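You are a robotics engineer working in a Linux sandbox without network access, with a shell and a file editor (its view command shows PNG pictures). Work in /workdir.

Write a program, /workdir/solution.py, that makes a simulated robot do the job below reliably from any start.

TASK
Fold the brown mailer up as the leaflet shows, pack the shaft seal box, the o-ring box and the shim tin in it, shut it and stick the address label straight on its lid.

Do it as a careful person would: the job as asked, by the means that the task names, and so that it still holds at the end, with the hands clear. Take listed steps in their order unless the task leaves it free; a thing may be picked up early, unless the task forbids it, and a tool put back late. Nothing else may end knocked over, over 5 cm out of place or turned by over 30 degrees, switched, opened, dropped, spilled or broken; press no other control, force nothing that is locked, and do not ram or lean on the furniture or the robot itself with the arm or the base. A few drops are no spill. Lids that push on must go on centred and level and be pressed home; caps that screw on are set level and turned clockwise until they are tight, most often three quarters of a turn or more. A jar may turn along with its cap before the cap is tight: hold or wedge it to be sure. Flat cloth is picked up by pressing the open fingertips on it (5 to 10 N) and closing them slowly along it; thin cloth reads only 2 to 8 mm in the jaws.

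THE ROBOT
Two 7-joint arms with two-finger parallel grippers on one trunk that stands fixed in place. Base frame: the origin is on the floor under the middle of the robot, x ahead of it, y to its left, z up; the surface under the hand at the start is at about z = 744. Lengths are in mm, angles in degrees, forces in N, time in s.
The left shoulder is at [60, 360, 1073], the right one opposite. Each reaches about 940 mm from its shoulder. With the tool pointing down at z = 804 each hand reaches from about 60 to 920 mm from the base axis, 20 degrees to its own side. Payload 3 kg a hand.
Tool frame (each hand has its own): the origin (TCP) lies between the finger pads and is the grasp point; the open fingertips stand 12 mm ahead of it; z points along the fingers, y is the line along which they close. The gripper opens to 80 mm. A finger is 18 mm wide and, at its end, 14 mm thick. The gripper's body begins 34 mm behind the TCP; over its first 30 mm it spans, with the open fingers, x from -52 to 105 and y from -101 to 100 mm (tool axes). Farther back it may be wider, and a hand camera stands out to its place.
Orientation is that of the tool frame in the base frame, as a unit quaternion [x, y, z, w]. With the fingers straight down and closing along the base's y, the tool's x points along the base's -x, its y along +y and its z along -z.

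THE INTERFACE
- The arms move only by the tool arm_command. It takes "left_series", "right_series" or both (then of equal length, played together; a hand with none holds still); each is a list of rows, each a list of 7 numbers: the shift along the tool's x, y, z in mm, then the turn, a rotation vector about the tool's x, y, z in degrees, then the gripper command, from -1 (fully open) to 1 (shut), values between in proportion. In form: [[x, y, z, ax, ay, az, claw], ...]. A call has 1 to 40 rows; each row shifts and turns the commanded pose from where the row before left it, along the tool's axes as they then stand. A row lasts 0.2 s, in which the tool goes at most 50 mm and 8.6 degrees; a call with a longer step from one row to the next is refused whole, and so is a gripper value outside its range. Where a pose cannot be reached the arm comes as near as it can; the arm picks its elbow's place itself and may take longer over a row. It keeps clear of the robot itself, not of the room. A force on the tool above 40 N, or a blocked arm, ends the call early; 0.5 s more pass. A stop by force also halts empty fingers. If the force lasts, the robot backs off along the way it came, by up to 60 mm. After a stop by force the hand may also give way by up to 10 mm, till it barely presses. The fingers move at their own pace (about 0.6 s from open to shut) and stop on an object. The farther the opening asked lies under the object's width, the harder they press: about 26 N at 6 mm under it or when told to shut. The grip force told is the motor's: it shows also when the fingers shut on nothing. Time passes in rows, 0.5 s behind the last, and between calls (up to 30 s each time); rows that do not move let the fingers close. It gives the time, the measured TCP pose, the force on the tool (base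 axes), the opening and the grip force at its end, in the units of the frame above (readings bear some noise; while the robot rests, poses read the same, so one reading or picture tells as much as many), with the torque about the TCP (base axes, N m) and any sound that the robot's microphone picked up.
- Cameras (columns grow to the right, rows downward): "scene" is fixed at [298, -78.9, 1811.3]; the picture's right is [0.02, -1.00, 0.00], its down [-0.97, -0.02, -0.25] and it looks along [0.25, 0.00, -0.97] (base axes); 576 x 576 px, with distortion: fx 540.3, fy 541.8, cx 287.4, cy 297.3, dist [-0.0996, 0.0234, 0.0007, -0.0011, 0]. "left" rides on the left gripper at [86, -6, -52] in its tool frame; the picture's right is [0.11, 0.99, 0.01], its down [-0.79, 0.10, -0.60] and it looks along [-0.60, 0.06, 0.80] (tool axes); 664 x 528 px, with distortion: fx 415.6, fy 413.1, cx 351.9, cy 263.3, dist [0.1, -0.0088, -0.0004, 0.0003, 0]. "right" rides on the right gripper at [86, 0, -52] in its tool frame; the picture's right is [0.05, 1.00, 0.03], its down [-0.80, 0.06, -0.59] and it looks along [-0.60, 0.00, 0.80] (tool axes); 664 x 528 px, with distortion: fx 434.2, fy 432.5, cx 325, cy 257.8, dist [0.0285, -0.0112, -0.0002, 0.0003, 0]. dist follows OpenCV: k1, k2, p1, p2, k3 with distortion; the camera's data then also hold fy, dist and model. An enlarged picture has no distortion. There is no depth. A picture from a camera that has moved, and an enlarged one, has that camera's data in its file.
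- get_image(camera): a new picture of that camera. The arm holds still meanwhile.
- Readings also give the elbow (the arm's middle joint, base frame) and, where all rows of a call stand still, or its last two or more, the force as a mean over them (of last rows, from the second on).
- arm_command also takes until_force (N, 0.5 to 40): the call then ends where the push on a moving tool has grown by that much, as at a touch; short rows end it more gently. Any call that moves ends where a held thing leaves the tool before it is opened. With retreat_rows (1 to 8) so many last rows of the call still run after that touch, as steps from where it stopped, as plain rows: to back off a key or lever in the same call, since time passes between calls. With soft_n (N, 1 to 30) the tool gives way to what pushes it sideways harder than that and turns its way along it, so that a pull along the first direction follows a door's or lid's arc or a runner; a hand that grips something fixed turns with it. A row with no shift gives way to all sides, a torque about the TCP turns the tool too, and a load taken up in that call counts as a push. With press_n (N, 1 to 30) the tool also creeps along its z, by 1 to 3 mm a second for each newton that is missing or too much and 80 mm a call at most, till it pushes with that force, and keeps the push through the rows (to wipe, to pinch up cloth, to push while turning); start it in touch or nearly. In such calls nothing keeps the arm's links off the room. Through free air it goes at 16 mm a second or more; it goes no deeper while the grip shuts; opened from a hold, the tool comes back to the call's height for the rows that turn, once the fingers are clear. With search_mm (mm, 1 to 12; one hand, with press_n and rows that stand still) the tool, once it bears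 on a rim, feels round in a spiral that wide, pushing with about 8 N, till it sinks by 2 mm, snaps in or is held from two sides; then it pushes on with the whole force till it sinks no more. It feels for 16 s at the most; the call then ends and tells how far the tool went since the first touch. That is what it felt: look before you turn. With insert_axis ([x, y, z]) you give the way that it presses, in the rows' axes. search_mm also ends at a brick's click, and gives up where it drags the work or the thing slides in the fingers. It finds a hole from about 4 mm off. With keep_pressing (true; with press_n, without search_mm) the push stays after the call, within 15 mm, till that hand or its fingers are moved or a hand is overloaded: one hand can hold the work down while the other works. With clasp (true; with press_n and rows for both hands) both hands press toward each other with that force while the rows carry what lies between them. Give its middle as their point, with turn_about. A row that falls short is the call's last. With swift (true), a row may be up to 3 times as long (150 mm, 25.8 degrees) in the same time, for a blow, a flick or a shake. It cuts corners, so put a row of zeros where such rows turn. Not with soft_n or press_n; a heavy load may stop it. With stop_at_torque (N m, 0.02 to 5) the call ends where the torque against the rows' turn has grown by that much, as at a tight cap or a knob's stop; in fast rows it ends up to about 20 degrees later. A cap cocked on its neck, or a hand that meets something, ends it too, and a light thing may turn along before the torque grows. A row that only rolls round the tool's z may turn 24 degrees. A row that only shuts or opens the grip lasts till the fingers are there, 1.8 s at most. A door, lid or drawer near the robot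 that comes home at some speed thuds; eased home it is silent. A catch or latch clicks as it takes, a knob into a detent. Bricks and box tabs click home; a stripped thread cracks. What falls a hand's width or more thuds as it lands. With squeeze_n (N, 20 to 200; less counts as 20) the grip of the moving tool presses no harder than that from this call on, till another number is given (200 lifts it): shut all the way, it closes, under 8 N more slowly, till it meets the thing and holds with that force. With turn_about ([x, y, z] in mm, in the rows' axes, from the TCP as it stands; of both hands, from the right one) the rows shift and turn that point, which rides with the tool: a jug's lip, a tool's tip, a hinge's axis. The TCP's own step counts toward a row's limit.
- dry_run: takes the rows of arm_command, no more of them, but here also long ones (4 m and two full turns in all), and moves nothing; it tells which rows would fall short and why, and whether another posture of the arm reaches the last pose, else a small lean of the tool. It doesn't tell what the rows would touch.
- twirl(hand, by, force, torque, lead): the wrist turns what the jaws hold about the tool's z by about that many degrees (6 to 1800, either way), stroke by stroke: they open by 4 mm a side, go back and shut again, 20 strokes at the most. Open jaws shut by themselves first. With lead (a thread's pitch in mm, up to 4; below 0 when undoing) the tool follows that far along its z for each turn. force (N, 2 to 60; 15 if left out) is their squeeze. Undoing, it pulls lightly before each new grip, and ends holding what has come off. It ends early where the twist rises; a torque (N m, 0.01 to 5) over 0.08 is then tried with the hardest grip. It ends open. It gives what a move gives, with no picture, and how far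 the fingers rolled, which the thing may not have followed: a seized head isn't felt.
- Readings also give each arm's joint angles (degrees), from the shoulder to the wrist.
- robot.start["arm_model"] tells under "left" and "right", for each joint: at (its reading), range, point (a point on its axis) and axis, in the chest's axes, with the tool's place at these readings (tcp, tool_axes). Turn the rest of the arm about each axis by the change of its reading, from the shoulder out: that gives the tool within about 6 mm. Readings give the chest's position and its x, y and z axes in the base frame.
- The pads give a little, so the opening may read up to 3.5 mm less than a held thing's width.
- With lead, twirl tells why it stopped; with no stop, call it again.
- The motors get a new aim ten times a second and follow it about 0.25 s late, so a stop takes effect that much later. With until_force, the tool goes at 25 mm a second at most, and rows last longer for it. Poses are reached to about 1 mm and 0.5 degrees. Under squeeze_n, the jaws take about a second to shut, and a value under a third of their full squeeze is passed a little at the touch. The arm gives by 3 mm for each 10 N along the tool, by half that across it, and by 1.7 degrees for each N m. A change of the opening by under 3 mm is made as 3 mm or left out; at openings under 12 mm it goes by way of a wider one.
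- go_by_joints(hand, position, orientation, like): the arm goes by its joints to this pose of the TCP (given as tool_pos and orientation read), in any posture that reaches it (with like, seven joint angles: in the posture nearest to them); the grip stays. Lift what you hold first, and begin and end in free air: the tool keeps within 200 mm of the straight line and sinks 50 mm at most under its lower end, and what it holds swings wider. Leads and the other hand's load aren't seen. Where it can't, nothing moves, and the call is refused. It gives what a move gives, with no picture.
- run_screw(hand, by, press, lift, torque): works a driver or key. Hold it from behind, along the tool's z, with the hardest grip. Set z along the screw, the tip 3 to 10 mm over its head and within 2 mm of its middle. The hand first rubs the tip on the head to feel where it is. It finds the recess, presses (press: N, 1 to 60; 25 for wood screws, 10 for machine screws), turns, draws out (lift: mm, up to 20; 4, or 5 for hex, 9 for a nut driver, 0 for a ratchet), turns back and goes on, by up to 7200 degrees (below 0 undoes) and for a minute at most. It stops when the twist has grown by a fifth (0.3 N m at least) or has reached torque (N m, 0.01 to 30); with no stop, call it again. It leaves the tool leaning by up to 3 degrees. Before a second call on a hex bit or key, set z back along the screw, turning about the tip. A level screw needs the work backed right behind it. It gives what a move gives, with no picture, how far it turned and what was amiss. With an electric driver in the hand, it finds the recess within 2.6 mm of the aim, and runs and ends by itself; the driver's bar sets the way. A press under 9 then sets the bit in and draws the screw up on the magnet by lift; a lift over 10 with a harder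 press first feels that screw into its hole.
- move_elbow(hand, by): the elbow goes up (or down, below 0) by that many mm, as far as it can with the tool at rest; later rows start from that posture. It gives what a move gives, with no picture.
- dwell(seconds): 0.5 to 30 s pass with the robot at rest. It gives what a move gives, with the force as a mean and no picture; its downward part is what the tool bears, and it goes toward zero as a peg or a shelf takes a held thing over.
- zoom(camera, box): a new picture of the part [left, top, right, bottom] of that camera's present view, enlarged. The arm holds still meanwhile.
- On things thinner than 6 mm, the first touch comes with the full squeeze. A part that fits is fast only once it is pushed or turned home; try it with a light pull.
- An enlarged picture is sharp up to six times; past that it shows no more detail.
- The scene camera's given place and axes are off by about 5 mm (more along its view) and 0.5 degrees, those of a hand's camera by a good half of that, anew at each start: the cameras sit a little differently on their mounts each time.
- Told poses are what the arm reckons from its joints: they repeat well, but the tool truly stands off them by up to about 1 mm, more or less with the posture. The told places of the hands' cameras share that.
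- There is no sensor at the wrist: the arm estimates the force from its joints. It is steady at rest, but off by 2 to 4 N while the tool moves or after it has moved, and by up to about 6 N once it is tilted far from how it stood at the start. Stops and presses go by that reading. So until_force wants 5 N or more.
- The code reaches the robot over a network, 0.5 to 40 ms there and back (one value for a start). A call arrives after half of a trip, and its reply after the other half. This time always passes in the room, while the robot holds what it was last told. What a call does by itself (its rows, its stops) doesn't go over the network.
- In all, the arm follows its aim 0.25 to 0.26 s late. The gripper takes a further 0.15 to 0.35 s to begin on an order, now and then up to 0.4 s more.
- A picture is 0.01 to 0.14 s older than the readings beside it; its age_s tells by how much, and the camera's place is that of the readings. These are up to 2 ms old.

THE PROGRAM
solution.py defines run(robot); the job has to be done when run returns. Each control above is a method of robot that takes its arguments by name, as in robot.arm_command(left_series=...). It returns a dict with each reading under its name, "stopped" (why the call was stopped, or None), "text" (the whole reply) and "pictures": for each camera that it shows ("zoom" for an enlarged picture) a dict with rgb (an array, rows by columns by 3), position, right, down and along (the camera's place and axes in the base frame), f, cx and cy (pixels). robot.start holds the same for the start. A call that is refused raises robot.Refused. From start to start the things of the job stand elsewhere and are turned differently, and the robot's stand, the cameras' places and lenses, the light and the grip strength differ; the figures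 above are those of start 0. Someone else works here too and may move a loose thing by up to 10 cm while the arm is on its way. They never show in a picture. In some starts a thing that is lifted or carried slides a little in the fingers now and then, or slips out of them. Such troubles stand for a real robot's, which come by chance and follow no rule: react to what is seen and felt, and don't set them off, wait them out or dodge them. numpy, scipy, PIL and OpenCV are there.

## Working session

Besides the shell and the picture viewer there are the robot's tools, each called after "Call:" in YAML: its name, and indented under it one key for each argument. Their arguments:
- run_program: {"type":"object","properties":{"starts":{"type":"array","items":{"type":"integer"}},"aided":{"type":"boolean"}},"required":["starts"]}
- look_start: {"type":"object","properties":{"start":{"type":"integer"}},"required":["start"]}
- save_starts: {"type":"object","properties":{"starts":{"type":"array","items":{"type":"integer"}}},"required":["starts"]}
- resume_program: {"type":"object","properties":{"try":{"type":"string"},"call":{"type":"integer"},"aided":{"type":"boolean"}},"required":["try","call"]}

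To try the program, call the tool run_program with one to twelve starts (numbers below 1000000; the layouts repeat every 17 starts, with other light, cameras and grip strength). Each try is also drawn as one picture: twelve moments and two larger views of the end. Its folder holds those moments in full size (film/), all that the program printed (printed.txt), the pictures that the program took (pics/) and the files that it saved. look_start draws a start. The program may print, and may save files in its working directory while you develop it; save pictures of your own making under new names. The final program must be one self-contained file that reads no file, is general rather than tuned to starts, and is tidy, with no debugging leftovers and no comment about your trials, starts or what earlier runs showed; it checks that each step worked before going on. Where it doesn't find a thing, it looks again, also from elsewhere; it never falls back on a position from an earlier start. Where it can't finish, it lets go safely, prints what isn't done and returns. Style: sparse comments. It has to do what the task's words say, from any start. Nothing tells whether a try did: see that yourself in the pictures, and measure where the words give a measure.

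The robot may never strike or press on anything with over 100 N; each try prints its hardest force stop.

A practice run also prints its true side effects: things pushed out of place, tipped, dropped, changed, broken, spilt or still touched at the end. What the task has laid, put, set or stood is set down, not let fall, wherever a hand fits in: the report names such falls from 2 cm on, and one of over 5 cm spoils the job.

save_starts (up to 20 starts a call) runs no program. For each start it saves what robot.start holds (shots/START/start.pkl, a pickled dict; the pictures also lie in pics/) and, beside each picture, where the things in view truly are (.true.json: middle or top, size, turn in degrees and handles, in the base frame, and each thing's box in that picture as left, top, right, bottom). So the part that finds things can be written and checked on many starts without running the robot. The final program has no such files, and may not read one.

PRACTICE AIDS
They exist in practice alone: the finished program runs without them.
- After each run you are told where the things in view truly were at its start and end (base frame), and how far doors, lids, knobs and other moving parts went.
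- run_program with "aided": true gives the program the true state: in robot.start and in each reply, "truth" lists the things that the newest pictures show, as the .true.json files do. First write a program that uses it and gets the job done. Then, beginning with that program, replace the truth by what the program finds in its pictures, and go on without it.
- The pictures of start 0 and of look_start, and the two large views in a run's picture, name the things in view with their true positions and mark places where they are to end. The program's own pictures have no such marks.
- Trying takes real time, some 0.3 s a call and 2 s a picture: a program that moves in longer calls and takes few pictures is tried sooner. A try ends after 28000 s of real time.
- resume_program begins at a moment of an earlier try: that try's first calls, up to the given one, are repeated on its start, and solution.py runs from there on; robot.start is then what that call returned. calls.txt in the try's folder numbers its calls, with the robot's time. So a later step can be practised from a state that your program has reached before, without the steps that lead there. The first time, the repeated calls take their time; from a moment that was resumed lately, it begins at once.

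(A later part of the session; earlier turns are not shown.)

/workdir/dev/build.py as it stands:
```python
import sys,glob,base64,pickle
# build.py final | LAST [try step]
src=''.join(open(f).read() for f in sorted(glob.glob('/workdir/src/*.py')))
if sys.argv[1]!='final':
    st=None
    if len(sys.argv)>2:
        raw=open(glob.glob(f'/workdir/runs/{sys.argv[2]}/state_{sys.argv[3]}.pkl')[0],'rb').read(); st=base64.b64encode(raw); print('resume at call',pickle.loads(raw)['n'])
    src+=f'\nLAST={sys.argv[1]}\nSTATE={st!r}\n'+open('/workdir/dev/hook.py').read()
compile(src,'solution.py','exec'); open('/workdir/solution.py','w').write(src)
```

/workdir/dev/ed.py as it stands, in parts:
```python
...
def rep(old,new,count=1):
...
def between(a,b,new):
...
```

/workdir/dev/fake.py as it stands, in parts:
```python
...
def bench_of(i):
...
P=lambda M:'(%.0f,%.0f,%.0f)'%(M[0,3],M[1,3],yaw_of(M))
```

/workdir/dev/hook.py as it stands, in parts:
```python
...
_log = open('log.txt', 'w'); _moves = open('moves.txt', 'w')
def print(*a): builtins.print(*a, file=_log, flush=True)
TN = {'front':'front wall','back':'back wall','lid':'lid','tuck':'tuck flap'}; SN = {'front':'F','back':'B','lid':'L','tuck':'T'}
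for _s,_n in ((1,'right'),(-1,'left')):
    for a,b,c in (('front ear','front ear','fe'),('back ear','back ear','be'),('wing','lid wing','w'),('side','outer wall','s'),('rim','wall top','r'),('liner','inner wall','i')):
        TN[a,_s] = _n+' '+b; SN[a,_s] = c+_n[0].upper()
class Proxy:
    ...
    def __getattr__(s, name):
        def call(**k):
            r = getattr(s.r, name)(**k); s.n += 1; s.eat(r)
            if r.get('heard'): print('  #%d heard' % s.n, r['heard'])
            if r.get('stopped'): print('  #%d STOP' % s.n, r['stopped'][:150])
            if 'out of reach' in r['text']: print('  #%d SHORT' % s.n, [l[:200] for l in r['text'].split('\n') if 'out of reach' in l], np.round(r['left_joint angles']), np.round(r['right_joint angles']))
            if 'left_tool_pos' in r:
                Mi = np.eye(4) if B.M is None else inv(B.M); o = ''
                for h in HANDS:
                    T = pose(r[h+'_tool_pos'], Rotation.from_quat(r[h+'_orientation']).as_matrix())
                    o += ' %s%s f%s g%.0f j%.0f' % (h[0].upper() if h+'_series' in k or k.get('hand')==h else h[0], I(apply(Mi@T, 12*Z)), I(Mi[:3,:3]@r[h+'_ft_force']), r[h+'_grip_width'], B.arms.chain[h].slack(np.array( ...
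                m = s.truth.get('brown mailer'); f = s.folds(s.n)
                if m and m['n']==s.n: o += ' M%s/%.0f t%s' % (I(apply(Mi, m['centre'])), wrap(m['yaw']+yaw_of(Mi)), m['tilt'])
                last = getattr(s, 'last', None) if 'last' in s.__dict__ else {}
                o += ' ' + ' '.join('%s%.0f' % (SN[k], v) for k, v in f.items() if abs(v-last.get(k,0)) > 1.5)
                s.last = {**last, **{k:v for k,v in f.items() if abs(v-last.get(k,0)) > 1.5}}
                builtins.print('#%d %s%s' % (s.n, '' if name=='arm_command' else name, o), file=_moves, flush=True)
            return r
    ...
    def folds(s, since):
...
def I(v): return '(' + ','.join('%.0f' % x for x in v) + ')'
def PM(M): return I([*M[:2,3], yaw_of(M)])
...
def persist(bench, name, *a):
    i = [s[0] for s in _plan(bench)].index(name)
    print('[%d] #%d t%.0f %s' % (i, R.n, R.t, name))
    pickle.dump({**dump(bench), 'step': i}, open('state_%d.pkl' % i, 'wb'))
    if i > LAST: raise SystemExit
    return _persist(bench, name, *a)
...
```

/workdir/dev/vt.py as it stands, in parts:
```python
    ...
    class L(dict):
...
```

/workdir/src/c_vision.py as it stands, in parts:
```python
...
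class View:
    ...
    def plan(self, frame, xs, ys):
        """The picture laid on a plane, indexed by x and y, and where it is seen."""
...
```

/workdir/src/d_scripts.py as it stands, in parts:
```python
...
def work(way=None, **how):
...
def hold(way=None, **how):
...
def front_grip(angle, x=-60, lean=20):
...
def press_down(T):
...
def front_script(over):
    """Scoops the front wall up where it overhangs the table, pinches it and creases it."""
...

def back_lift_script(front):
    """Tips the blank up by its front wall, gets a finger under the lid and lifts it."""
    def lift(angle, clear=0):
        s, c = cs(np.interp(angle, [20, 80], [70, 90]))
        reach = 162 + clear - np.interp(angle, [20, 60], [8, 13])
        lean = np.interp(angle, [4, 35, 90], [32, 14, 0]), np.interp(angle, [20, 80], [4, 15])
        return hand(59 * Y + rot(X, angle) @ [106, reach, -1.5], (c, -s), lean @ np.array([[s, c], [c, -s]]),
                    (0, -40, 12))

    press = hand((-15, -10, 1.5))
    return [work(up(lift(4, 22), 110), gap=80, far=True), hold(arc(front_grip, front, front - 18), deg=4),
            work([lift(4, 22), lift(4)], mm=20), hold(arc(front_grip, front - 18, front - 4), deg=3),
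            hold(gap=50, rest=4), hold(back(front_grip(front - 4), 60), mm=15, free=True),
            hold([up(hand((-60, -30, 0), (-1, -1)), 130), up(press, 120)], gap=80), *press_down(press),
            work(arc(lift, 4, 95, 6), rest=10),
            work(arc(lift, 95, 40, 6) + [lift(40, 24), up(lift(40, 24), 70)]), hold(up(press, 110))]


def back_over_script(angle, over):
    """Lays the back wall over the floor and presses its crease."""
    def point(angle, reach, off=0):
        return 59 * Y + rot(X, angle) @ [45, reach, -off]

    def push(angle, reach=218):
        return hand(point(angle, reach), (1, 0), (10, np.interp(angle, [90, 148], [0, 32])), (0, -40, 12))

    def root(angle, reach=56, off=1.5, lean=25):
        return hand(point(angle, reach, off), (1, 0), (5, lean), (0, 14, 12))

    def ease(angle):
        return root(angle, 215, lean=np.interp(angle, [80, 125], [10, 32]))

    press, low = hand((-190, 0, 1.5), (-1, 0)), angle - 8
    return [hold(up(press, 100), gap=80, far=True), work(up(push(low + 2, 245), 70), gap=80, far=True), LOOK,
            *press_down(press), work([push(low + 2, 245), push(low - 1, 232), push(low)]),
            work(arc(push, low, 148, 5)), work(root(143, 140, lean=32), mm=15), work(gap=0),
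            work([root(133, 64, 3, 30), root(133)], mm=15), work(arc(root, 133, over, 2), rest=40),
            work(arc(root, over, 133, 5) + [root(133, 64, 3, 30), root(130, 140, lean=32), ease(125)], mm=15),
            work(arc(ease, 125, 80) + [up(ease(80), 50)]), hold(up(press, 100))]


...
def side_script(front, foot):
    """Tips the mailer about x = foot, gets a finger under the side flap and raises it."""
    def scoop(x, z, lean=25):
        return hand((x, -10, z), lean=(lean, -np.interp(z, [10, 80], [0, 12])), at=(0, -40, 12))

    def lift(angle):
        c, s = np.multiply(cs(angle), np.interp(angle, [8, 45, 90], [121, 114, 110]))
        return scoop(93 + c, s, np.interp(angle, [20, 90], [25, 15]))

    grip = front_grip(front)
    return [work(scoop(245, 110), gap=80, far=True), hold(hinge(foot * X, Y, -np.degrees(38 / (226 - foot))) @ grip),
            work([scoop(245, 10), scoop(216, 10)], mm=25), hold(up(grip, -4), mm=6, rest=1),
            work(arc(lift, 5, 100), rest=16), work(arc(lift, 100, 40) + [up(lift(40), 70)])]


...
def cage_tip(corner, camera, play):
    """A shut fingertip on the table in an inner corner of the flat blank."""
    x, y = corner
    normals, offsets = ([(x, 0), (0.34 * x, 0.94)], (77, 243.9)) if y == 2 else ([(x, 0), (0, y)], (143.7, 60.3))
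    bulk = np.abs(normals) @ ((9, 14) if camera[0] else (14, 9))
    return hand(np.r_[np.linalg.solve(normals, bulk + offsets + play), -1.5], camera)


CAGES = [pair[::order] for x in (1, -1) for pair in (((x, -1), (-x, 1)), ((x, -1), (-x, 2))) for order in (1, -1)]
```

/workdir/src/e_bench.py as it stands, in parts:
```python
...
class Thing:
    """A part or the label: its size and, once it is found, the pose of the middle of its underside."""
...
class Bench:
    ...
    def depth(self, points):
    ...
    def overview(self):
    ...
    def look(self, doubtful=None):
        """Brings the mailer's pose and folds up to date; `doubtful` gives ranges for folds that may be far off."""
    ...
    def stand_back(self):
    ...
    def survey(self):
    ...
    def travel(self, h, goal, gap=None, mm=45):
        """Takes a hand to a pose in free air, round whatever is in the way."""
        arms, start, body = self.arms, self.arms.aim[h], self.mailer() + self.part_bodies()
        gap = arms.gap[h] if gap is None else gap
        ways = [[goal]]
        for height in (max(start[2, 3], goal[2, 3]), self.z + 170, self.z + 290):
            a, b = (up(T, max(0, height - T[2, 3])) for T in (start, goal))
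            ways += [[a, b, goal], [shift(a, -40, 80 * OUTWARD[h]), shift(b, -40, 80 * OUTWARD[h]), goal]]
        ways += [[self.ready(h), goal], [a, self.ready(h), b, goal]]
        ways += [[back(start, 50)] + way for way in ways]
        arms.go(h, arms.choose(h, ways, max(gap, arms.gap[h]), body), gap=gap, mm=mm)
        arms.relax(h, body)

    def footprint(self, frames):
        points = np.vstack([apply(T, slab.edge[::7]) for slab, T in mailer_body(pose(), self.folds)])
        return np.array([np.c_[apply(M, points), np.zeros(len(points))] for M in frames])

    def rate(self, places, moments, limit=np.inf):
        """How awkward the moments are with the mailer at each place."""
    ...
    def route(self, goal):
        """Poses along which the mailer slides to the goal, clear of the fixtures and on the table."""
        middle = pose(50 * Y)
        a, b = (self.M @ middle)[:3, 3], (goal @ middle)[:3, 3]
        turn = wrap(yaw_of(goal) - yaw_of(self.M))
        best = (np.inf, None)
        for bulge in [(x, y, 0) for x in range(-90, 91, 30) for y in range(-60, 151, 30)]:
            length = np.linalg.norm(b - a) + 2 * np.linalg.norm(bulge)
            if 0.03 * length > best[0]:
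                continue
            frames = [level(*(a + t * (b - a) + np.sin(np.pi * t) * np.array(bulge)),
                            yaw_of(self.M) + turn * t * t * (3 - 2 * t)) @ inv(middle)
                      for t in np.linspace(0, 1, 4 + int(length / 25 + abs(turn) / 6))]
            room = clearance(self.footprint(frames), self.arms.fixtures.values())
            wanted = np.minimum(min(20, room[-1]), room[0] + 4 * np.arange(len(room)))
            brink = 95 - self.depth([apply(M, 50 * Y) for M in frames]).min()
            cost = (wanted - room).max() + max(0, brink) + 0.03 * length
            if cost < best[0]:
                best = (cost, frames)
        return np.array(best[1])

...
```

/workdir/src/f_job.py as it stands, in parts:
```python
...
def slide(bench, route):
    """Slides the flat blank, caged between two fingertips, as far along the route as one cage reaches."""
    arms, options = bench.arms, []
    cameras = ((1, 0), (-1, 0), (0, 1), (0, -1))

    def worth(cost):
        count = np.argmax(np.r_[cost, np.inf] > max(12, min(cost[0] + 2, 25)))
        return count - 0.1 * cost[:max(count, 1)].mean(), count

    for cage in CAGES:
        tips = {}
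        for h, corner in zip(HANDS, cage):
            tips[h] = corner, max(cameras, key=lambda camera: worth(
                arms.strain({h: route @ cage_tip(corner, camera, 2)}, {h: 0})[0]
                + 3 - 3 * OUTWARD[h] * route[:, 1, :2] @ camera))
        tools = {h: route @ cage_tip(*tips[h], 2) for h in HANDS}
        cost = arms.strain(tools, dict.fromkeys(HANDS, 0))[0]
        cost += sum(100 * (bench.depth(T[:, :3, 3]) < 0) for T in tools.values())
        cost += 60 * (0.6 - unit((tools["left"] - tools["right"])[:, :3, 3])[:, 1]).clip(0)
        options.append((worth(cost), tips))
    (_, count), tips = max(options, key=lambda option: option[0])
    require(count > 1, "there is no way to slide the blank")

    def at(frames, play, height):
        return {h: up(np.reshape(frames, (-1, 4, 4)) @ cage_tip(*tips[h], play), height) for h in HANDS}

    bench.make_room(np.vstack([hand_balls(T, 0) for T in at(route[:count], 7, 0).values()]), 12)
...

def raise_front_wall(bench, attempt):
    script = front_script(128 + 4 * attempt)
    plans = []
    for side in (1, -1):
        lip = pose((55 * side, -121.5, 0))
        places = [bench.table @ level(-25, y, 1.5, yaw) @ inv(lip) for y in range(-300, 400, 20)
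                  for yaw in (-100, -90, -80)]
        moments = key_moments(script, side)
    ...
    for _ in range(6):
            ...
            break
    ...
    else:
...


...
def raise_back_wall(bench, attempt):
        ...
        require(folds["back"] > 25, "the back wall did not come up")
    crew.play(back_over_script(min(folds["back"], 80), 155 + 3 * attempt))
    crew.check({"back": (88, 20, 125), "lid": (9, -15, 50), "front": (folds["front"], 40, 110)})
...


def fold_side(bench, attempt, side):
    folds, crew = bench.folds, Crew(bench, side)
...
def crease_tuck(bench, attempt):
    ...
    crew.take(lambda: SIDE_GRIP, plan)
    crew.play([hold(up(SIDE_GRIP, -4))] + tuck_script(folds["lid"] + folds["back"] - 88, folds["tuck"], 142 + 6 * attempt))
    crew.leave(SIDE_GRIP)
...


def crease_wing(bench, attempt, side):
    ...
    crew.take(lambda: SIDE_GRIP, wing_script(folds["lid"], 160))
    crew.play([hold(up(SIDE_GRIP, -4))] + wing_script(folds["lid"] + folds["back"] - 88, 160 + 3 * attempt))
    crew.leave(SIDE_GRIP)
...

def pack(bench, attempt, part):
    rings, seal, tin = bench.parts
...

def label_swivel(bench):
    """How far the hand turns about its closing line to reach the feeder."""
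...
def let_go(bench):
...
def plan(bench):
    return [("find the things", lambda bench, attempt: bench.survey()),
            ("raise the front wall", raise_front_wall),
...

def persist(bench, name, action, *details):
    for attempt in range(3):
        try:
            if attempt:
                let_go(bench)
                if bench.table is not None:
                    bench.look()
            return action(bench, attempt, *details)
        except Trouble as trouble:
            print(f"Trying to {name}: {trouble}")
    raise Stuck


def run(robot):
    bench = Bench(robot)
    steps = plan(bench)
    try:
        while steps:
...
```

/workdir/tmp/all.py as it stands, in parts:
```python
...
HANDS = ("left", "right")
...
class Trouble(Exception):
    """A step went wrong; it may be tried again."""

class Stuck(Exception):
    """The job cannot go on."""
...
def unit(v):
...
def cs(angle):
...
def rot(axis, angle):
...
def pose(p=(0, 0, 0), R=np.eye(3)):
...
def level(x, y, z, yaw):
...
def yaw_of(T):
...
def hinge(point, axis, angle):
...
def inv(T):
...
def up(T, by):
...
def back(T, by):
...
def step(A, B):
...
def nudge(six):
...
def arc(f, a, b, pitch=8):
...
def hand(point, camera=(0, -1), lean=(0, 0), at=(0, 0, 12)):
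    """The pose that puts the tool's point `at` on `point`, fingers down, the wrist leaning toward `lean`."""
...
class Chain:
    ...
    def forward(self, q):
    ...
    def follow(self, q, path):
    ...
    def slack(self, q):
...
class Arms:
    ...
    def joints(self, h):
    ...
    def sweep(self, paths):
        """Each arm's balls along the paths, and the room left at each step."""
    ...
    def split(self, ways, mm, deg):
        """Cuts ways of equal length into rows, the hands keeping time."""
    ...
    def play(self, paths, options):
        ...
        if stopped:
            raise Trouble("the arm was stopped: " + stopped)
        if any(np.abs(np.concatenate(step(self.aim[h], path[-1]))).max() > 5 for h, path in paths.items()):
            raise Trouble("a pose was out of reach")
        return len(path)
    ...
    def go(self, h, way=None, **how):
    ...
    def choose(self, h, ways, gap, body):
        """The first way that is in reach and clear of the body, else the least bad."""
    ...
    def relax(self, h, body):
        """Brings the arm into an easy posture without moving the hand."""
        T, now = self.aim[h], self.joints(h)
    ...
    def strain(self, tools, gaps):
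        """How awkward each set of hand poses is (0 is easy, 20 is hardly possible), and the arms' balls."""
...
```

View /workdir/runs/068_start3/film.png

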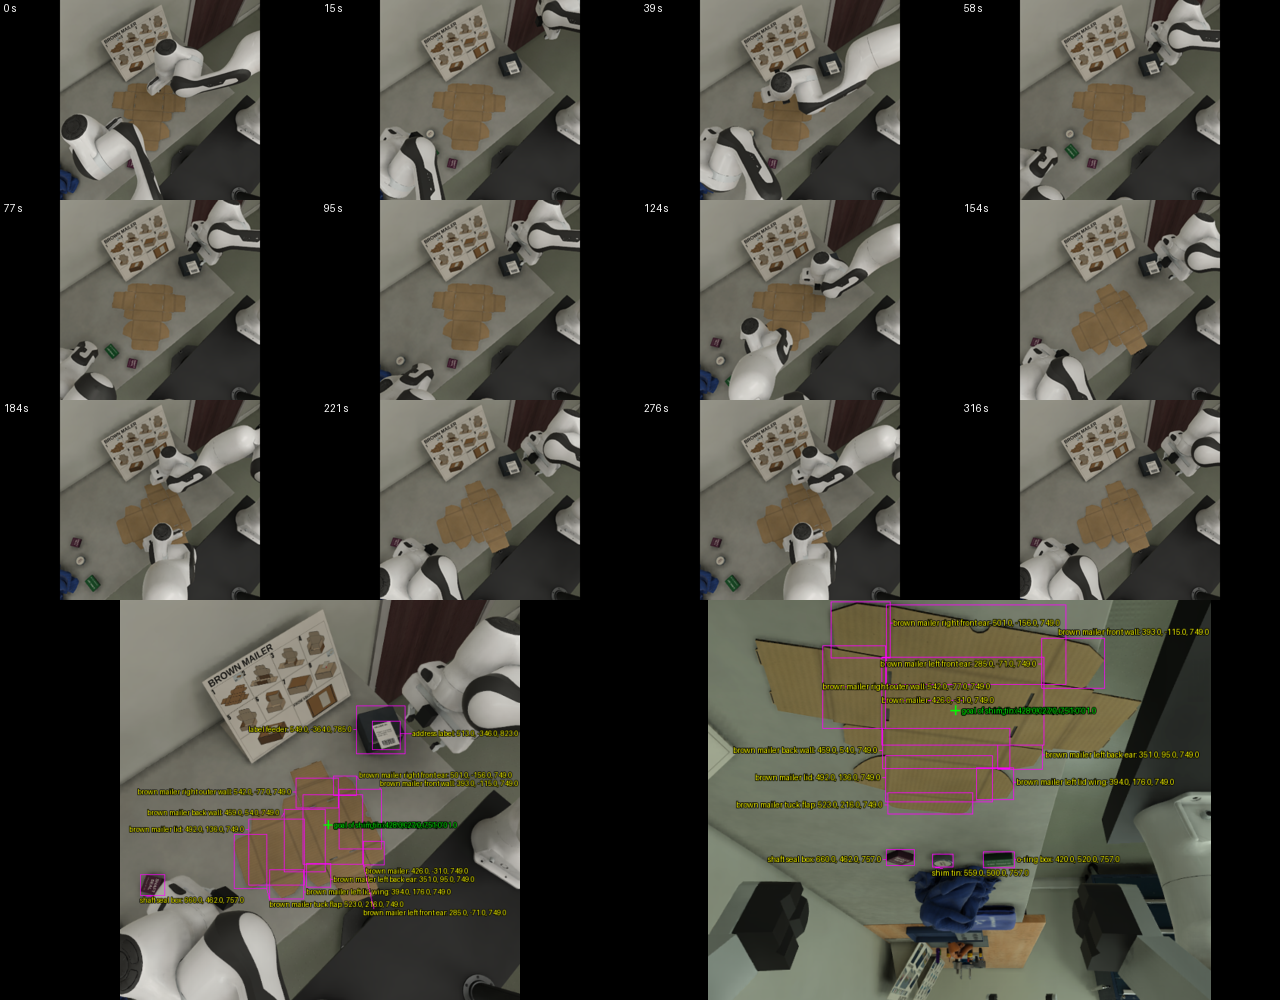

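```bash
cd /workdir && cat > tmp/t6.py <<'EOF'
exec(open('/workdir/dev/fake.py').read())
b=bench_of(3); b.M=level(426,-31,b.z+1.5,-22); goal=level(374,37,b.z+1.5,-106)
print(b.table[:2,3],yaw_of(b.table))
route=b.route(goal); print([P(M) for M in route]); arms=b.arms
for cage in CAGES:
    print(cage)
    for h,corner in zip(HANDS,cage):
        c=[arms.strain({h: route @ cage_tip(corner, camera, 2)}, {h: 0})[0] for camera in ((1, 0), (-1, 0), (0, 1), (0, -1))]
        T=route @ cage_tip(corner,(1,0),2)
        print('  ',h,np.min(c,0)[::2].round(),b.depth(T[:,:3,3])[::2].round(), T[::4,1,3].round())
EOF
OMP_NUM_THREADS=1 python3 tmp/t6.py
```

```text
[250.8 -24.2] -5.5
['(426,-31,-22)', '(424,-35,-23)', '(422,-39,-24)', '(419,-42,-27)', '(415,-44,-31)', '(410,-45,-35)', '(406,-45,-40)', '(401,-44,-46)', '(396,-41,-52)', '(392,-37,-58)', '(388,-33,-64)', '(385,-27,-70)', '(383,-20,-76)', '(380,-13,-82)', '(379,-5,-88)', '(378,3,-93)', '(377,10,-97)', '(376,18,-101)', '(376,25,-104)', '(375,31,-105)', '(374,37,-106)']
((1, -1), (-1, 1))
   left [0. 0. 0. 3. 0. 0. 0. 0. 0. 0. 0.] [302. 293. 272. 240. 199. 154. 109.  71.  41.  22.  14.] [-160. -188. -210. -188. -133.  -91.]
   right [0. 0. 0. 0. 0. 0. 0. 0. 0. 0. 0.] [ 48.  50.  58.  72.  94. 122. 152. 181. 203. 217. 220.] [ 98. 101. 128. 148. 154. 165.]
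((-1, 1), (1, -1))
   left [0. 0. 0. 0. 0. 0. 0. 0. 0. 0. 0.] [ 48.  50.  58.  72.  94. 122. 152. 181. 203. 217. 220.] [ 98. 101. 128. 148. 154. 165.]
   right [ 6. 13. 13.  3.  0.  0.  0.  0.  0.  0.  0.] [302. 293. 272. 240. 199. 154. 109.  71.  41.  22.  14.] [-160. -188. -210. -188. -133.  -91.]
((1, -1), (-1, 2))
   left [0. 0. 0. 3. 0. 0. 0. 0. 0. 0. 0.] [302. 293. 272. 240. 199. 154. 109.  71.  41.  22.  14.] [-160. -188. -210. -188. -133.  -91.]
   right [0. 0. 0. 0. 0. 0. 0. 0. 0. 0. 0.] [161. 168. 191. 224. 263. 302. 335. 359. 372. 377. 376.] [231. 214. 181. 123.  66.  54.]
((-1, 2), (1, -1))
   left [0. 0. 0. 0. 0. 0. 0. 0. 0. 0. 0.] [161. 168. 191. 224. 263. 302. 335. 359. 372. 377. 376.] [231. 214. 181. 123.  66.  54.]
   right [ 6. 13. 13.  3.  0.  0.  0.  0.  0.  0.  0.] [302. 293. 272. 240. 199. 154. 109.  71.  41.  22.  14.] [-160. -188. -210. -188. -133.  -91.]
((-1, -1), (1, 1))
   left [0. 0. 0. 0. 0. 0. 0. 0. 0. 0. 0.] [  5.   1.  -8. -15. -16.  -8.   8.  29.  51.  66.  70.] [-44. -30.  33. 112. 173. 207.]
   right [0. 0. 0. 0. 0. 0. 2. 0. 0. 0. 0.] [345. 343. 337. 327. 309. 284. 253. 222. 194. 173. 164.] [ -18.  -57. -115. -153. -153. -133.]
((1, 1), (-1, -1))
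   left [0. 0. 0. 0. 0. 0. 0. 0. 0. 0. 0.] [345. 343. 337. 327. 309. 284. 253. 222. 194. 173. 164.] [ -18.  -57. -115. -153. -153. -133.]
   right [0. 0. 0. 0. 0. 0. 0. 0. 0. 0. 0.] [  5.   1.  -8. -15. -16.  -8.   8.  29.  51.  66.  70.] [-44. -30.  33. 112. 173. 207.]
((-1, -1), (1, 2))
   left [0. 0. 0. 0. 0. 0. 0. 0. 0. 0. 0.] [  5.   1.  -8. -15. -16.  -8.   8.  29.  51.  66.  70.] [-44. -30.  33. 112. 173. 207.]
   right [0. 0. 0. 0. 0. 0. 0. 0. 0. 0. 0.] [330. 335. 350. 369. 386. 394. 393. 382. 366. 352. 344.] [ 165.  124.   44.  -48. -108. -116.]
((1, 2), (-1, -1))
   left [0. 0. 0. 0. 0. 0. 0. 0. 0. 0. 0.] [330. 335. 350. 369. 386. 394. 393. 382. 366. 352. 344.] [ 165.  124.   44.  -48. -108. -116.]
   right [0. 0. 0. 0. 0. 0. 0. 0. 0. 0. 0.] [  5.   1.  -8. -15. -16.  -8.   8.  29.  51.  66.  70.] [-44. -30.  33. 112. 173. 207.]
```

```bash
cd /workdir && cat > tmp/e.py <<'EOF'
exec(open('/workdir/dev/ed.py').read())
rep('''    bulk = np.abs(normals) @ ((9, 14) if camera[0] else (14, 9))
''','''    bulk = np.abs(normals @ hand(Z, camera)[:2, :2]) @ (9, 14)
''')
rep("cameras = ((1, 0), (-1, 0), (0, 1), (0, -1))","cameras = [cs(angle) for angle in range(0, 360, 30)]")
rep("max(12, min(cost[0] + 2, 25))","max(16, min(cost[0] + 4, 25))")
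between('def back_lift_script(front):','def back_over_script','''def tipped(grip, foot, height):
    """The grip turned about the line x = foot until the mailer's right end is that high."""
    return hinge(foot * X, Y, -np.degrees(height / (226 - foot))) @ grip


def back_lift_script(front):
    """Tips the blank up by its front wall, gets a finger under the lid and lifts it."""
    def lift(angle, clear=0):
        s, c = cs(np.interp(angle, [20, 80], [70, 90]))
        reach = 162 + clear - np.interp(angle, [20, 60], [8, 13])
        lean = np.interp(angle, [4, 35, 90], [32, 14, 0]), np.interp(angle, [20, 80], [4, 15])
        return hand(59 * Y + rot(X, angle) @ [106, reach, -1.5], (c, -s), lean @ np.array([[s, c], [c, -s]]),
                    (0, -40, 12))

    press, grip = hand((-15, -10, 1.5)), front_grip(front)
    return [work(up(lift(4, 22), 110), gap=80, far=True), hold(tipped(grip, -226, 60), deg=4),
            work([lift(4, 22), lift(4)], mm=20), hold(grip, deg=3),
            hold(gap=50, rest=4), hold(back(grip, 60), mm=15, free=True),
            hold([up(hand((-60, -30, 0), (-1, -1)), 130), up(press, 120)], gap=80), *press_down(press),
            work(arc(lift, 4, 95, 6), rest=10),
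            work(arc(lift, 95, 40, 6) + [lift(40, 24), up(lift(40, 24), 70)]), hold(up(press, 110))]


''')
rep("hold(hinge(foot * X, Y, -np.degrees(38 / (226 - foot))) @ grip)","hold(tipped(grip, foot, 38))")
rep("def raise_front_wall(bench, attempt):\n    script = front_script(128 + 4 * attempt)","def raise_front_wall(bench):\n    script = front_script(128)")
rep("(bench, attempt):","(bench):",4)
rep("(bench, attempt, side):","(bench, side):",2)
rep("(bench, attempt, part):","(bench, part):")
rep("155 + 3 * attempt","155 if folds[\"back\"] < 65 else 160")
rep("142 + 6 * attempt","142 if folds[\"tuck\"] < 40 else 150")
rep("160 + 3 * attempt","160 if folds[\"wing\", side] < 40 else 165")
rep("lambda bench, attempt: bench.survey()","Bench.survey")
between('def persist(bench','def run(robot)','''def persist(bench, name, action, *details):
    """Tries a step until it works, or the same thing has gone wrong three times."""
    troubles = []
    while len(troubles) < 9 and all(troubles.count(trouble) < 3 for trouble in troubles):
        try:
            if troubles:
                let_go(bench)
                if bench.table is not None:
                    bench.look()
            return action(bench, *details)
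        except Trouble as trouble:
            print(f"Trying to {name}: {trouble}")
            troubles.append(str(trouble))
    raise Stuck


''')
EOF
python3 tmp/e.py; cat > dev/kin.py <<'EOF'
exec(open('/workdir/dev/fake.py').read())
import traceback
def sim(i,last=99):
    b=bench_of(i); r=b.robot; A=b.arms; rd=dict(r.start); out=[]; st=dict(slack=99,room=99,rows=0,miss=0); hold_w=[3]
    def put(h,q):
        T=A.chain[h].forward(q[None])[0][0]; rd[h+'_joint angles']=q; rd[h+'_tool_pos']=T[:3,3]; rd[h+'_orientation']=Rotation.from_matrix(T[:3,:3]).as_quat()
    def cmd(**k):
        rd.update(stopped=None,text='',heard='click')
        paths={}
        for h in HANDS:
            if h+'_series' in k:
                T=A.aim[h]; p=[]
                for row in k[h+'_series']: T=T@nudge(np.array(row[:6])); p.append(T)
                paths[h]=p
        st['room']=min(st['room'],A.sweep(paths)[1].min())
        for h,p in paths.items():
            q,m=A.chain[h].follow(A.joints(h),p); put(h,q[-1]); st['slack']=min(st['slack'],A.chain[h].slack(q).min()); st['miss']=max(st['miss'],m.max())
            rd[h+'_grip_width']=max(A.gap[h],hold_w[0] if h=='left' else 3)
        st['rows']+=len(p)+2.5
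        return dict(rd)
    def gbj(hand,position,orientation,like): put(hand,np.array(like)); return dict(rd)
    r.arm_command=cmd; r.go_by_joints=gbj; b.look=lambda d=None:None; b.view=lambda *a:None
    def find(t,views,around,span,behind=(),lift=.3):
        if lift>=1 and np.linalg.norm(around[:2]-b.M[:2,3])<40: t.T=pose(around,b.M[:3,:3])
        return True
    Thing.find=find
    og=b.grasp
    def grasp(p): o=og(p); hold_w[0]=o[2]; return o
    b.grasp=grasp; osd=b.set_down
    def sd(*a): osd(*a); hold_w[0]=3; out.append('a')
    b.set_down=sd; orr=b.route
    def route(g): out.append(P(g)) if P(g) not in out else out.append('.'); return orr(g)
    b.route=route; b.overview(); b.stand_back()
    for k,(name,act,*d) in list(enumerate(plan(b)))[1:last+1]:
        st.update(slack=99,room=99,miss=0); out.append(f'[{k}]')
        try: act(b,*d)
        except Trouble as e:
            out.append('FAIL %s %s'%(e,[(f.name,f.lineno) for f in traceback.extract_tb(e.__traceback__)][1:-2])); break
        if st['slack']<3: out.append('j%.0f'%st['slack'])
        if st['miss']>3: out.append('miss%.0f'%st['miss'])
        if st['room']<5: out.append('r%.0f'%st['room'])
    print(i,'t%.0f'%(st['rows']/5),''.join(out),flush=True)
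if __name__=='__main__':
    for i in eval(sys.argv[1]): sim(i,int(sys.argv[2]) if len(sys.argv)>2 else 99)
EOF
export OMP_NUM_THREADS=1; time (python3 dev/kin.py "range(0,17,2)" > tmp/k1.txt 2>&1 & python3 dev/kin.py "range(1,17,2)" > tmp/k2.txt 2>&1; wait); cat tmp/k1.txt tmp/k2.txt
```

```text
0 t124 [1](451,-125,-86)miss16[2](470,-20,-75)aa.FAIL an arm has no room to move [('raise_back_wall', 1463), ('play', 1340)]
2 t654 [1](472,35,-92)miss7[2](470,40,-75).j2miss12[3](560,190,-90)aaa.j0miss271[4](560,160,-105).[5].miss7[6].[7].miss7[8]a[9]a[10]a[11](560,160,-120).[12]
4 t664 [1](368,-7,-100)j2miss8[2](410,40,-120).j0miss17[3](560,70,-105)aa.j0miss24[4](500,-80,-90).[5].j1miss6[6].j1miss6[7](560,10,-90).miss7[8]aj0miss35[9]a[10]a[11](530,100,-120).j0miss226[12]miss3
6 t672 [1](453,-5,-90)amiss11[2](470,10,-75)a.[3](560,130,-90)aa.j0miss258[4](560,40,-90).[5].miss6[6].[7]..miss4[8]aj1[9]a[10]a[11](560,130,-120).miss4[12]miss3
8 t695 [1](410,124,-93)aaj0miss64[2](410,160,-105).miss9[3](530,250,-90)a.j0miss86r4[4](500,250,-105)a.j3[5].miss11[6](500,250,-90).[7](530,220,-90).j3[8]a[9]a[10]a[11](530,220,-120).j0miss280[12]j0miss153
10 t28 [1](500,-30,-94).FAIL there is no way to slide the blank [('raise_front_wall', 1441)]
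12 t60 [1](417,-3,-104)aa.FAIL there is no way to slide the blank [('raise_front_wall', 1441)]
14 t651 [1](478,-45,-91)amiss11[2](530,70,-90)a.[3](560,100,-90)a.[4].j0miss20[5].miss12[6].[7].miss12[8]a[9]a[10]a[11](560,100,-120).[12]miss4
16 t642 [1](518,138,-86)amiss8[2].[3](530,250,-90)a.j0[4](530,250,-105).[5]..[6].[7].j2miss19[8]a[9]a[10]a[11](530,220,-120).j0miss277[12]
1 t100 [1](402,159,-105)aaaFAIL an arm has no room to move [('raise_front_wall', 1446), ('play', 1340)]
3 t808 [1](360,19,-106)aa....j0miss254[2](380,100,-105)a.j1miss20[3](530,100,-105)a.j0miss6[4](500,-50,-90).j0miss19[5].miss3[6](530,-50,-90).j0miss48[7](530,10,-90).miss8[8]a[9]a[10]a[11](530,130,-120).j0miss254[12]
5 t685 [1](418,0,-99)aaaj2miss3[2](440,190,-105)a.j0miss19[3](530,220,-90).[4](530,220,-105).j0miss494[5].miss11[6]..[7].miss14[8]a[9]a[10]a[11](530,220,-120).j0miss279[12]miss3
7 t698 [1](473,61,-87)a.miss16[2](470,70,-75).[3](530,220,-90)aa.j0miss11r-1[4](530,220,-105)a.[5].miss9[6]..miss19[7].j3miss14[8]a[9]a[10]aj1[11](530,220,-120).j0miss276[12]j0miss30
9 t159 [1](415,70,-105)aaaj0miss63[2](470,100,-75)a.FAIL an arm has no room to move [('raise_back_wall', 1463), ('play', 1340)]
11 t46 [1](563,10,-105)..FAIL there is no way to slide the blank [('raise_front_wall', 1441)]
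13 t660 [1](496,-72,-92)aamiss14[2](500,-50,-75).[3](560,40,-90).j0miss222[4].aj3[5].miss5[6].[7](560,70,-90).miss10[8]a[9]a[10]a[11](560,70,-120).[12]miss5
15 t662 [1](453,56,-87)j0miss67[2](440,100,-75).[3](530,220,-90)a.j0miss15r-5[4](500,250,-105)a.[5].miss10[6](500,250,-90).j3[7]..j3[8]a[9]a[10]a[11](530,220,-120).j0miss280[12]
real	2m16.442s
user	4m25.658s
sys	0m3.876s
```

```bash
cd /workdir && python3 - <<'EOF'
s=open('dev/kin.py').read()
s=s.replace("            rd[h+'_grip_width']","""            T2=A.chain[h].forward(q)[0]; m=np.array([np.linalg.norm(np.concatenate(step(a,c))*[1,1,1,5,5,5]) for a,c in zip(T2,p)])
            if m.max()>st['m2']:
                j=m.argmax(); st['m2']=m.max(); L=inv(b.M)@p[j]; fr=[f.name for f in traceback.extract_stack()]
                st['what']='%s%s %s cam%s z%s q%s'%(h[0],'T' if 'travel' in fr else '',I(L[:3,3]),I(10*L[:2,0]),I(10*L[:2,2]),I(q[j]))
            rd[h+'_grip_width']""")
s=s.replace("rows=0,miss=0)","rows=0,miss=0,m2=0)").replace("room=99,miss=0);","room=99,miss=0,m2=0);")
s=s.replace("        if st['slack']<3: out.append('j%.0f'%st['slack'])\n","").replace("if st['miss']>3: out.append('miss%.0f'%st['miss'])","if st['m2']>4: out.append('\\n    miss%.0f %s'%(st['m2'],st['what']))")
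s=s.replace("import traceback","import traceback\ndef I(v): return '('+','.join('%d'%round(x) for x in v)+')'")
s=s.replace("out.append(P(g)) if P(g) not in out else out.append('.'); ","")
open('dev/kin.py','w').write(s)
EOF
export OMP_NUM_THREADS=1; python3 -c "
exec(open('/workdir/dev/fake.py').read())
b=bench_of(0)
for h in HANDS: print(b.arms.chain[h].low,b.arms.chain[h].high)"; (python3 dev/kin.py "2,4,8,16" > tmp/k1.txt 2>&1 & python3 dev/kin.py "3,5,13,15" > tmp/k2.txt 2>&1; wait); cat tmp/k1.txt tmp/k2.txt
```

```text
[-164.  -99. -164.    6. -164.  -33. -209.] [164.  99. 164. 174. 164. 179. 119.]
[-164.  -99. -164.    6. -164.  -33. -209.] [164.  99. 164. 174. 164. 179. 119.]
2 t654 [1][2][3]aaa
    miss274 lT (-289,-18,322) cam(-9,-2) z(4,1) q(-33,24,11,85,-162,-33,73)[4][5][6][7][8]a[9]a[10]a[11][12]
4 t664 [1][2]
    miss5 lT (-84,-89,153) cam(-9,1) z(3,2) q(102,-12,-40,165,88,-6,-130)[3]aa
    miss24 l (-277,-241,90) cam(-2,-10) z(0,0) q(-29,-7,26,174,17,10,-60)[4][5][6][7][8]a
    miss35 l (-390,-220,123) cam(-7,-8) z(0,0) q(-18,-17,15,174,13,20,-57)[9]a[10]a[11]
    miss224 lT (-221,-155,322) cam(-7,-6) z(3,2) q(-4,12,-12,104,-154,-33,75)[12]
8 t695 [1]aa
    miss63 l (-100,-142,12) cam(-9,5) z(0,0) q(14,14,3,174,4,-14,-108)[2][3]a
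    miss80 lT (-84,-89,111) cam(-9,1) z(3,2) q(66,-25,-60,174,21,1,-122)r4[4]a[5]
    miss13 lT (-112,-79,131) cam(0,-9) z(0,3) q(-107,11,86,162,-65,-1,28)[6][7][8]a[9]a[10]a[11]
    miss279 lT (-221,-155,322) cam(-7,-6) z(3,2) q(-35,18,7,92,-160,-33,69)[12]
    miss149 r (429,122,87) cam(5,9) z(-8,2) q(107,-80,-118,173,5,-33,-168)
16 t642 [1]a[2][3]a[4][5][6][7]
    miss8 lT (-90,-59,154) cam(0,-9) z(0,3) q(6,-5,-10,166,-28,-1,24)[8]a[9]a[10]a[11]
    miss276 lT (-221,-155,322) cam(-7,-6) z(3,2) q(-34,18,7,93,-160,-33,69)[12]
3 t808 [1]aa
    miss245 rT (282,-47,322) cam(9,-3) z(-4,1) q(-149,-99,27,148,12,179,119)[2]a
    miss15 rT (84,-89,111) cam(9,1) z(-3,2) q(-13,-6,88,172,34,-13,-36)[3]a[4]
    miss16 l (-124,13,39) cam(1,-9) z(1,4) q(5,43,41,130,68,-33,-34)[5][6]
    miss45 r (148,-112,54) cam(0,-9) z(0,3) q(-7,13,24,154,-114,11,119)[7][8]a[9]a[10]a[11]
    miss252 lT (-221,-155,322) cam(-7,-6) z(3,2) q(-6,12,-15,101,-154,-33,73)[12]
5 t685 [1]aaa[2]a
    miss11 rT (271,53,305) cam(9,-1) z(-4,0) q(164,31,-133,146,49,51,-71)[3][4]
    miss503 lT (-264,-91,322) cam(-8,-4) z(3,2) q(-75,82,114,80,134,-33,-209)[5][6][7][8]a[9]a[10]a[11]
    miss278 lT (-221,-155,322) cam(-7,-6) z(3,2) q(-35,18,7,92,-160,-33,69)[12]
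13 t660 [1]aa[2][3]
    miss223 lT (-289,-18,322) cam(-9,-2) z(4,1) q(-6,16,-3,96,-155,-33,83)[4]a[5][6][7][8]a[9]a[10]a[11][12]
15 t662 [1]
    miss61 r (55,-65,49) cam(10,0) z(-1,1) q(-120,-22,164,143,6,8,-49)[2][3]a
    miss7 lT (-84,-89,111) cam(-9,1) z(3,2) q(-28,-4,76,156,143,1,-172)r-5[4]a[5]
    miss12 lT (-112,-79,131) cam(0,-9) z(0,3) q(-106,11,85,162,-65,-2,27)[6][7][8]a[9]a[10]a[11]
    miss279 lT (-221,-155,322) cam(-7,-6) z(3,2) q(-35,18,7,92,-160,-33,69)[12]
```

```bash
cd /workdir && cat > tmp/t6.py <<'EOF'
__name__='x'
exec(open('/workdir/dev/kin.py').read())
os_=slide
def slide(b,route):
    try: os_(b,route)
    except Trouble:
        print(b.table[:2,3],yaw_of(b.table),P(b.label.T)); print([P(M) for M in route[::2]]); arms=b.arms
        for cage in CAGES:
            Ts=[route @ cage_tip(c,(1,0),2) for c in cage]
            if unit((Ts[0]-Ts[1])[0,:3,3])[1]<0: continue
            print(cage,unit((Ts[0]-Ts[1])[::3,:3,3])[:,1])
            for h,corner,T in zip(HANDS,cage,Ts):
                c=[arms.strain({h: route @ cage_tip(corner, cs(a), 2)}, {h: 0})[0] for a in range(0,360,30)]
                print('  ',h,np.min(c,0)[::2].round(),b.depth(T[:,:3,3])[::2].round())
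        raise
for i in (10,11,12): sim(i,1)
EOF
OMP_NUM_THREADS=1 python3 tmp/t6.py
```

```text
[403.  -28.2] -4.0 (570,-322,-106)
['(461,-62,-101)', '(451,-74,-100)', '(449,-77,-98)', '(461,-67,-96)', '(485,-44,-94)']
((-1, 1), (1, -1)) [0.8 0.8 0.8 0.9]
   left [0. 0. 0. 0. 0.] [154. 142. 135. 141. 160.]
   right [0. 0. 0. 0. 0.] [-33. -40. -37. -20.   6.]
((-1, 2), (1, -1)) [0.4 0.5 0.5 0.5]
   left [0. 0. 0. 0. 0.] [316. 305. 301. 310. 330.]
   right [0. 0. 0. 0. 0.] [-33. -40. -37. -20.   6.]
((-1, -1), (1, 1)) [1.  1.  0.9 0.9]
   left [0. 0. 0. 0. 0.] [  2. -10. -17. -11.   7.]
   right [12. 13. 13. 40. 24.] [119. 111. 115. 132. 159.]
((-1, -1), (1, 2)) [0.7 0.7 0.7 0.7]
   left [0. 0. 0. 0. 0.] [  2. -10. -17. -11.   7.]
   right [4. 7. 6. 0. 0.] [296. 288. 290. 305. 330.]
10 t28 [1]FAIL there is no way to slide the blank [('raise_front_wall', 1441), ('slide', 5)]
[ 364.3 -169.9] -25.000000000000004 (566,-310,-92)
['(524,0,-118)', '(514,3,-117)', '(512,5,-113)', '(523,6,-108)', '(548,8,-105)']
((-1, 1), (1, -1)) [0.6 0.6 0.7 0.8]
   left [0. 0. 0. 0. 0.] [158. 142. 130. 128. 141.]
   right [0. 0. 0. 0. 0.] [-12. -19. -11.  12.  42.]
((-1, 2), (1, -1)) [0.2 0.2 0.3 0.4]
   left [100.  51.   0.   0. 100.] [324. 311. 303. 305. 320.]
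   right [0. 0. 0. 0. 0.] [-12. -19. -11.  12.  42.]
((-1, -1), (1, 1)) [1. 1. 1. 1.]
   left [0. 0. 0. 0. 0.] [  5. -10. -23. -24.  -9.]
   right [3. 1. 2. 2. 2.] [140. 134. 142. 163. 192.]
((-1, -1), (1, 2)) [0.9 0.9 0.8 0.8]
   left [0. 0. 0. 0. 0.] [  5. -10. -23. -24.  -9.]
   right [ 8. 10.  1.  0.  0.] [314. 307. 310. 325. 350.]
11 t46 [1]FAIL there is no way to slide the blank [('raise_front_wall', 1441), ('slide', 5)]
[301.4 -72.4] -13.5 (523,-415,-83)
['(369,-101,-105)', '(363,-113,-105)', '(359,-120,-105)', '(362,-115,-104)', '(371,-96,-104)', '(386,-65,-104)', '(407,-25,-104)']
((-1, 1), (1, -1)) [0.7 0.8 0.8 0.8 0.8]
   left [0. 0. 0. 0. 0. 0. 0.] [153. 150. 147. 147. 151. 158. 167.]
   right [2. 2. 3. 2. 1. 0. 0.] [ -8. -11. -12. -10.  -5.   4.  15.]
((-1, 2), (1, -1)) [0.4 0.4 0.4 0.4 0.4]
   left [0. 0. 0. 0. 0. 0. 0.] [322. 318. 316. 317. 321. 328. 338.]
   right [2. 2. 3. 2. 1. 0. 0.] [ -8. -11. -12. -10.  -5.   4.  15.]
((-1, -1), (1, 1)) [1. 1. 1. 1. 1.]
   left [0. 0. 0. 0. 0. 0. 0.] [ 1. -3. -5. -5. -2.  5. 15.]
   right [0. 0. 0. 0. 0. 0. 0.] [144. 141. 140. 142. 148. 157. 167.]
((-1, -1), (1, 2)) [0.8 0.8 0.8 0.8 0.8]
   left [0. 0. 0. 0. 0. 0. 0.] [ 1. -3. -5. -5. -2.  5. 15.]
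   right [0. 2. 6. 2. 0. 0. 0.] [317. 314. 312. 314. 319. 328. 338.]
12 t60 [1]aaFAIL there is no way to slide the blank [('raise_front_wall', 1441), ('slide', 5)]
```

```bash
cd /workdir && cat > tmp/e.py <<'EOF'
exec(open('/workdir/dev/ed.py').read())
rep('''        cost += sum(100 * (bench.depth(T[:, :3, 3]) < 0) for T in tools.values())
''','')
rep("wanted = np.minimum(min(20, room[-1]), room[0] + 4 * np.arange(len(room)))","wanted = np.minimum(min(35, room[-1]), room[0] + 4 * np.arange(len(room)))")
rep("cost = (wanted - room).max() + max(0, brink) + 0.03 * length","cost = max(0, (wanted - room).max()) + max(0, brink) + 0.03 * length")
rep('''        arms.go(h, arms.choose(h, ways, max(gap, arms.gap[h]), body), gap=gap, mm=mm)
        arms.relax(h, body)
''','''        try:
            arms.go(h, arms.choose(h, ways, max(gap, arms.gap[h]), body), gap=gap, mm=mm)
        except OutOfReach:
            if not arms.relax(h, body):
                raise
            self.travel(h, goal, gap, mm)
        arms.relax(h, body)
''')
rep('raise Trouble("a pose was out of reach")','raise OutOfReach("a pose was out of reach")')
rep('''class Stuck(Exception):''','''class OutOfReach(Trouble):
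    """An arm fell short of a pose."""


class Stuck(Exception):''')
rep('''without moving the hand."""''','''without moving the hand; tells whether that changed anything."""')
rep('''< 18:
            return
''','''< 18:
            return False
''')
rep('''self.table + 25:
            return
''','''self.table + 25:
            return False
''')
rep('''            return
        if self.reading["stopped"]:
            raise Trouble("the arm was stopped: " + self.reading["stopped"])
''','''            return False
        if self.reading["stopped"]:
            raise Trouble("an arm was stopped")
        return np.abs(self.joints(h) - now).max() > 10
''')
rep('raise Trouble("the arm was stopped: " + stopped)','raise Trouble("an arm was stopped")')
rep("print('[%d] #%d t%.0f %s' % (i, R.n, R.t, name))","print('[%d] #%d t%.0f' % (i, R.n, R.t), PM(bench.table)+' z%.1f' % bench.z if i==1 else '')")
rep("if r.get('stopped'): print('  #%d STOP' % s.n, r['stopped'][:150])","if r.get('stopped'): print('  #%d STOP' % s.n, r['stopped'].replace('stopped in ','').replace('the force on the tool passed its limit at ','').split('(the readings')[0].split(';')[0][:100])")
rep("[l[:200] for l in r['text'].split('\\n') if 'out of reach' in l], np.round(r['left_joint angles']), np.round(r['right_joint angles']))","[(h, I(r[h+'_joint angles'])) for h in HANDS if h+' hand out of reach' in r['text']])")
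rep("if r.get('heard'): print('  #%d heard' % s.n, r['heard'])","if r.get('heard') and 'click' not in r['heard']: print('  #%d heard' % s.n, r['heard'])")
rep("def print(*a): builtins.print(*a, file=_log, flush=True)","""def print(*a):
    import sys
    if str(a[0]).startswith('Trying'): a = ('  #%d !!' % R.n, a[0].split(': ',1)[1], [f.name for f in traceback.extract_tb(sys.exc_info()[2])][2:-2])
    if str(a[0]).startswith('Not done'): a = ('NOT DONE',)
    builtins.print(*a, file=_log, flush=True)""")
EOF
python3 tmp/e.py; python3 dev/build.py 12
```

```text
  File "/workdir/tmp/e.py", line 40
    ''')
    ^
SyntaxError: unterminated triple-quoted string literal (detected at line 50)
```

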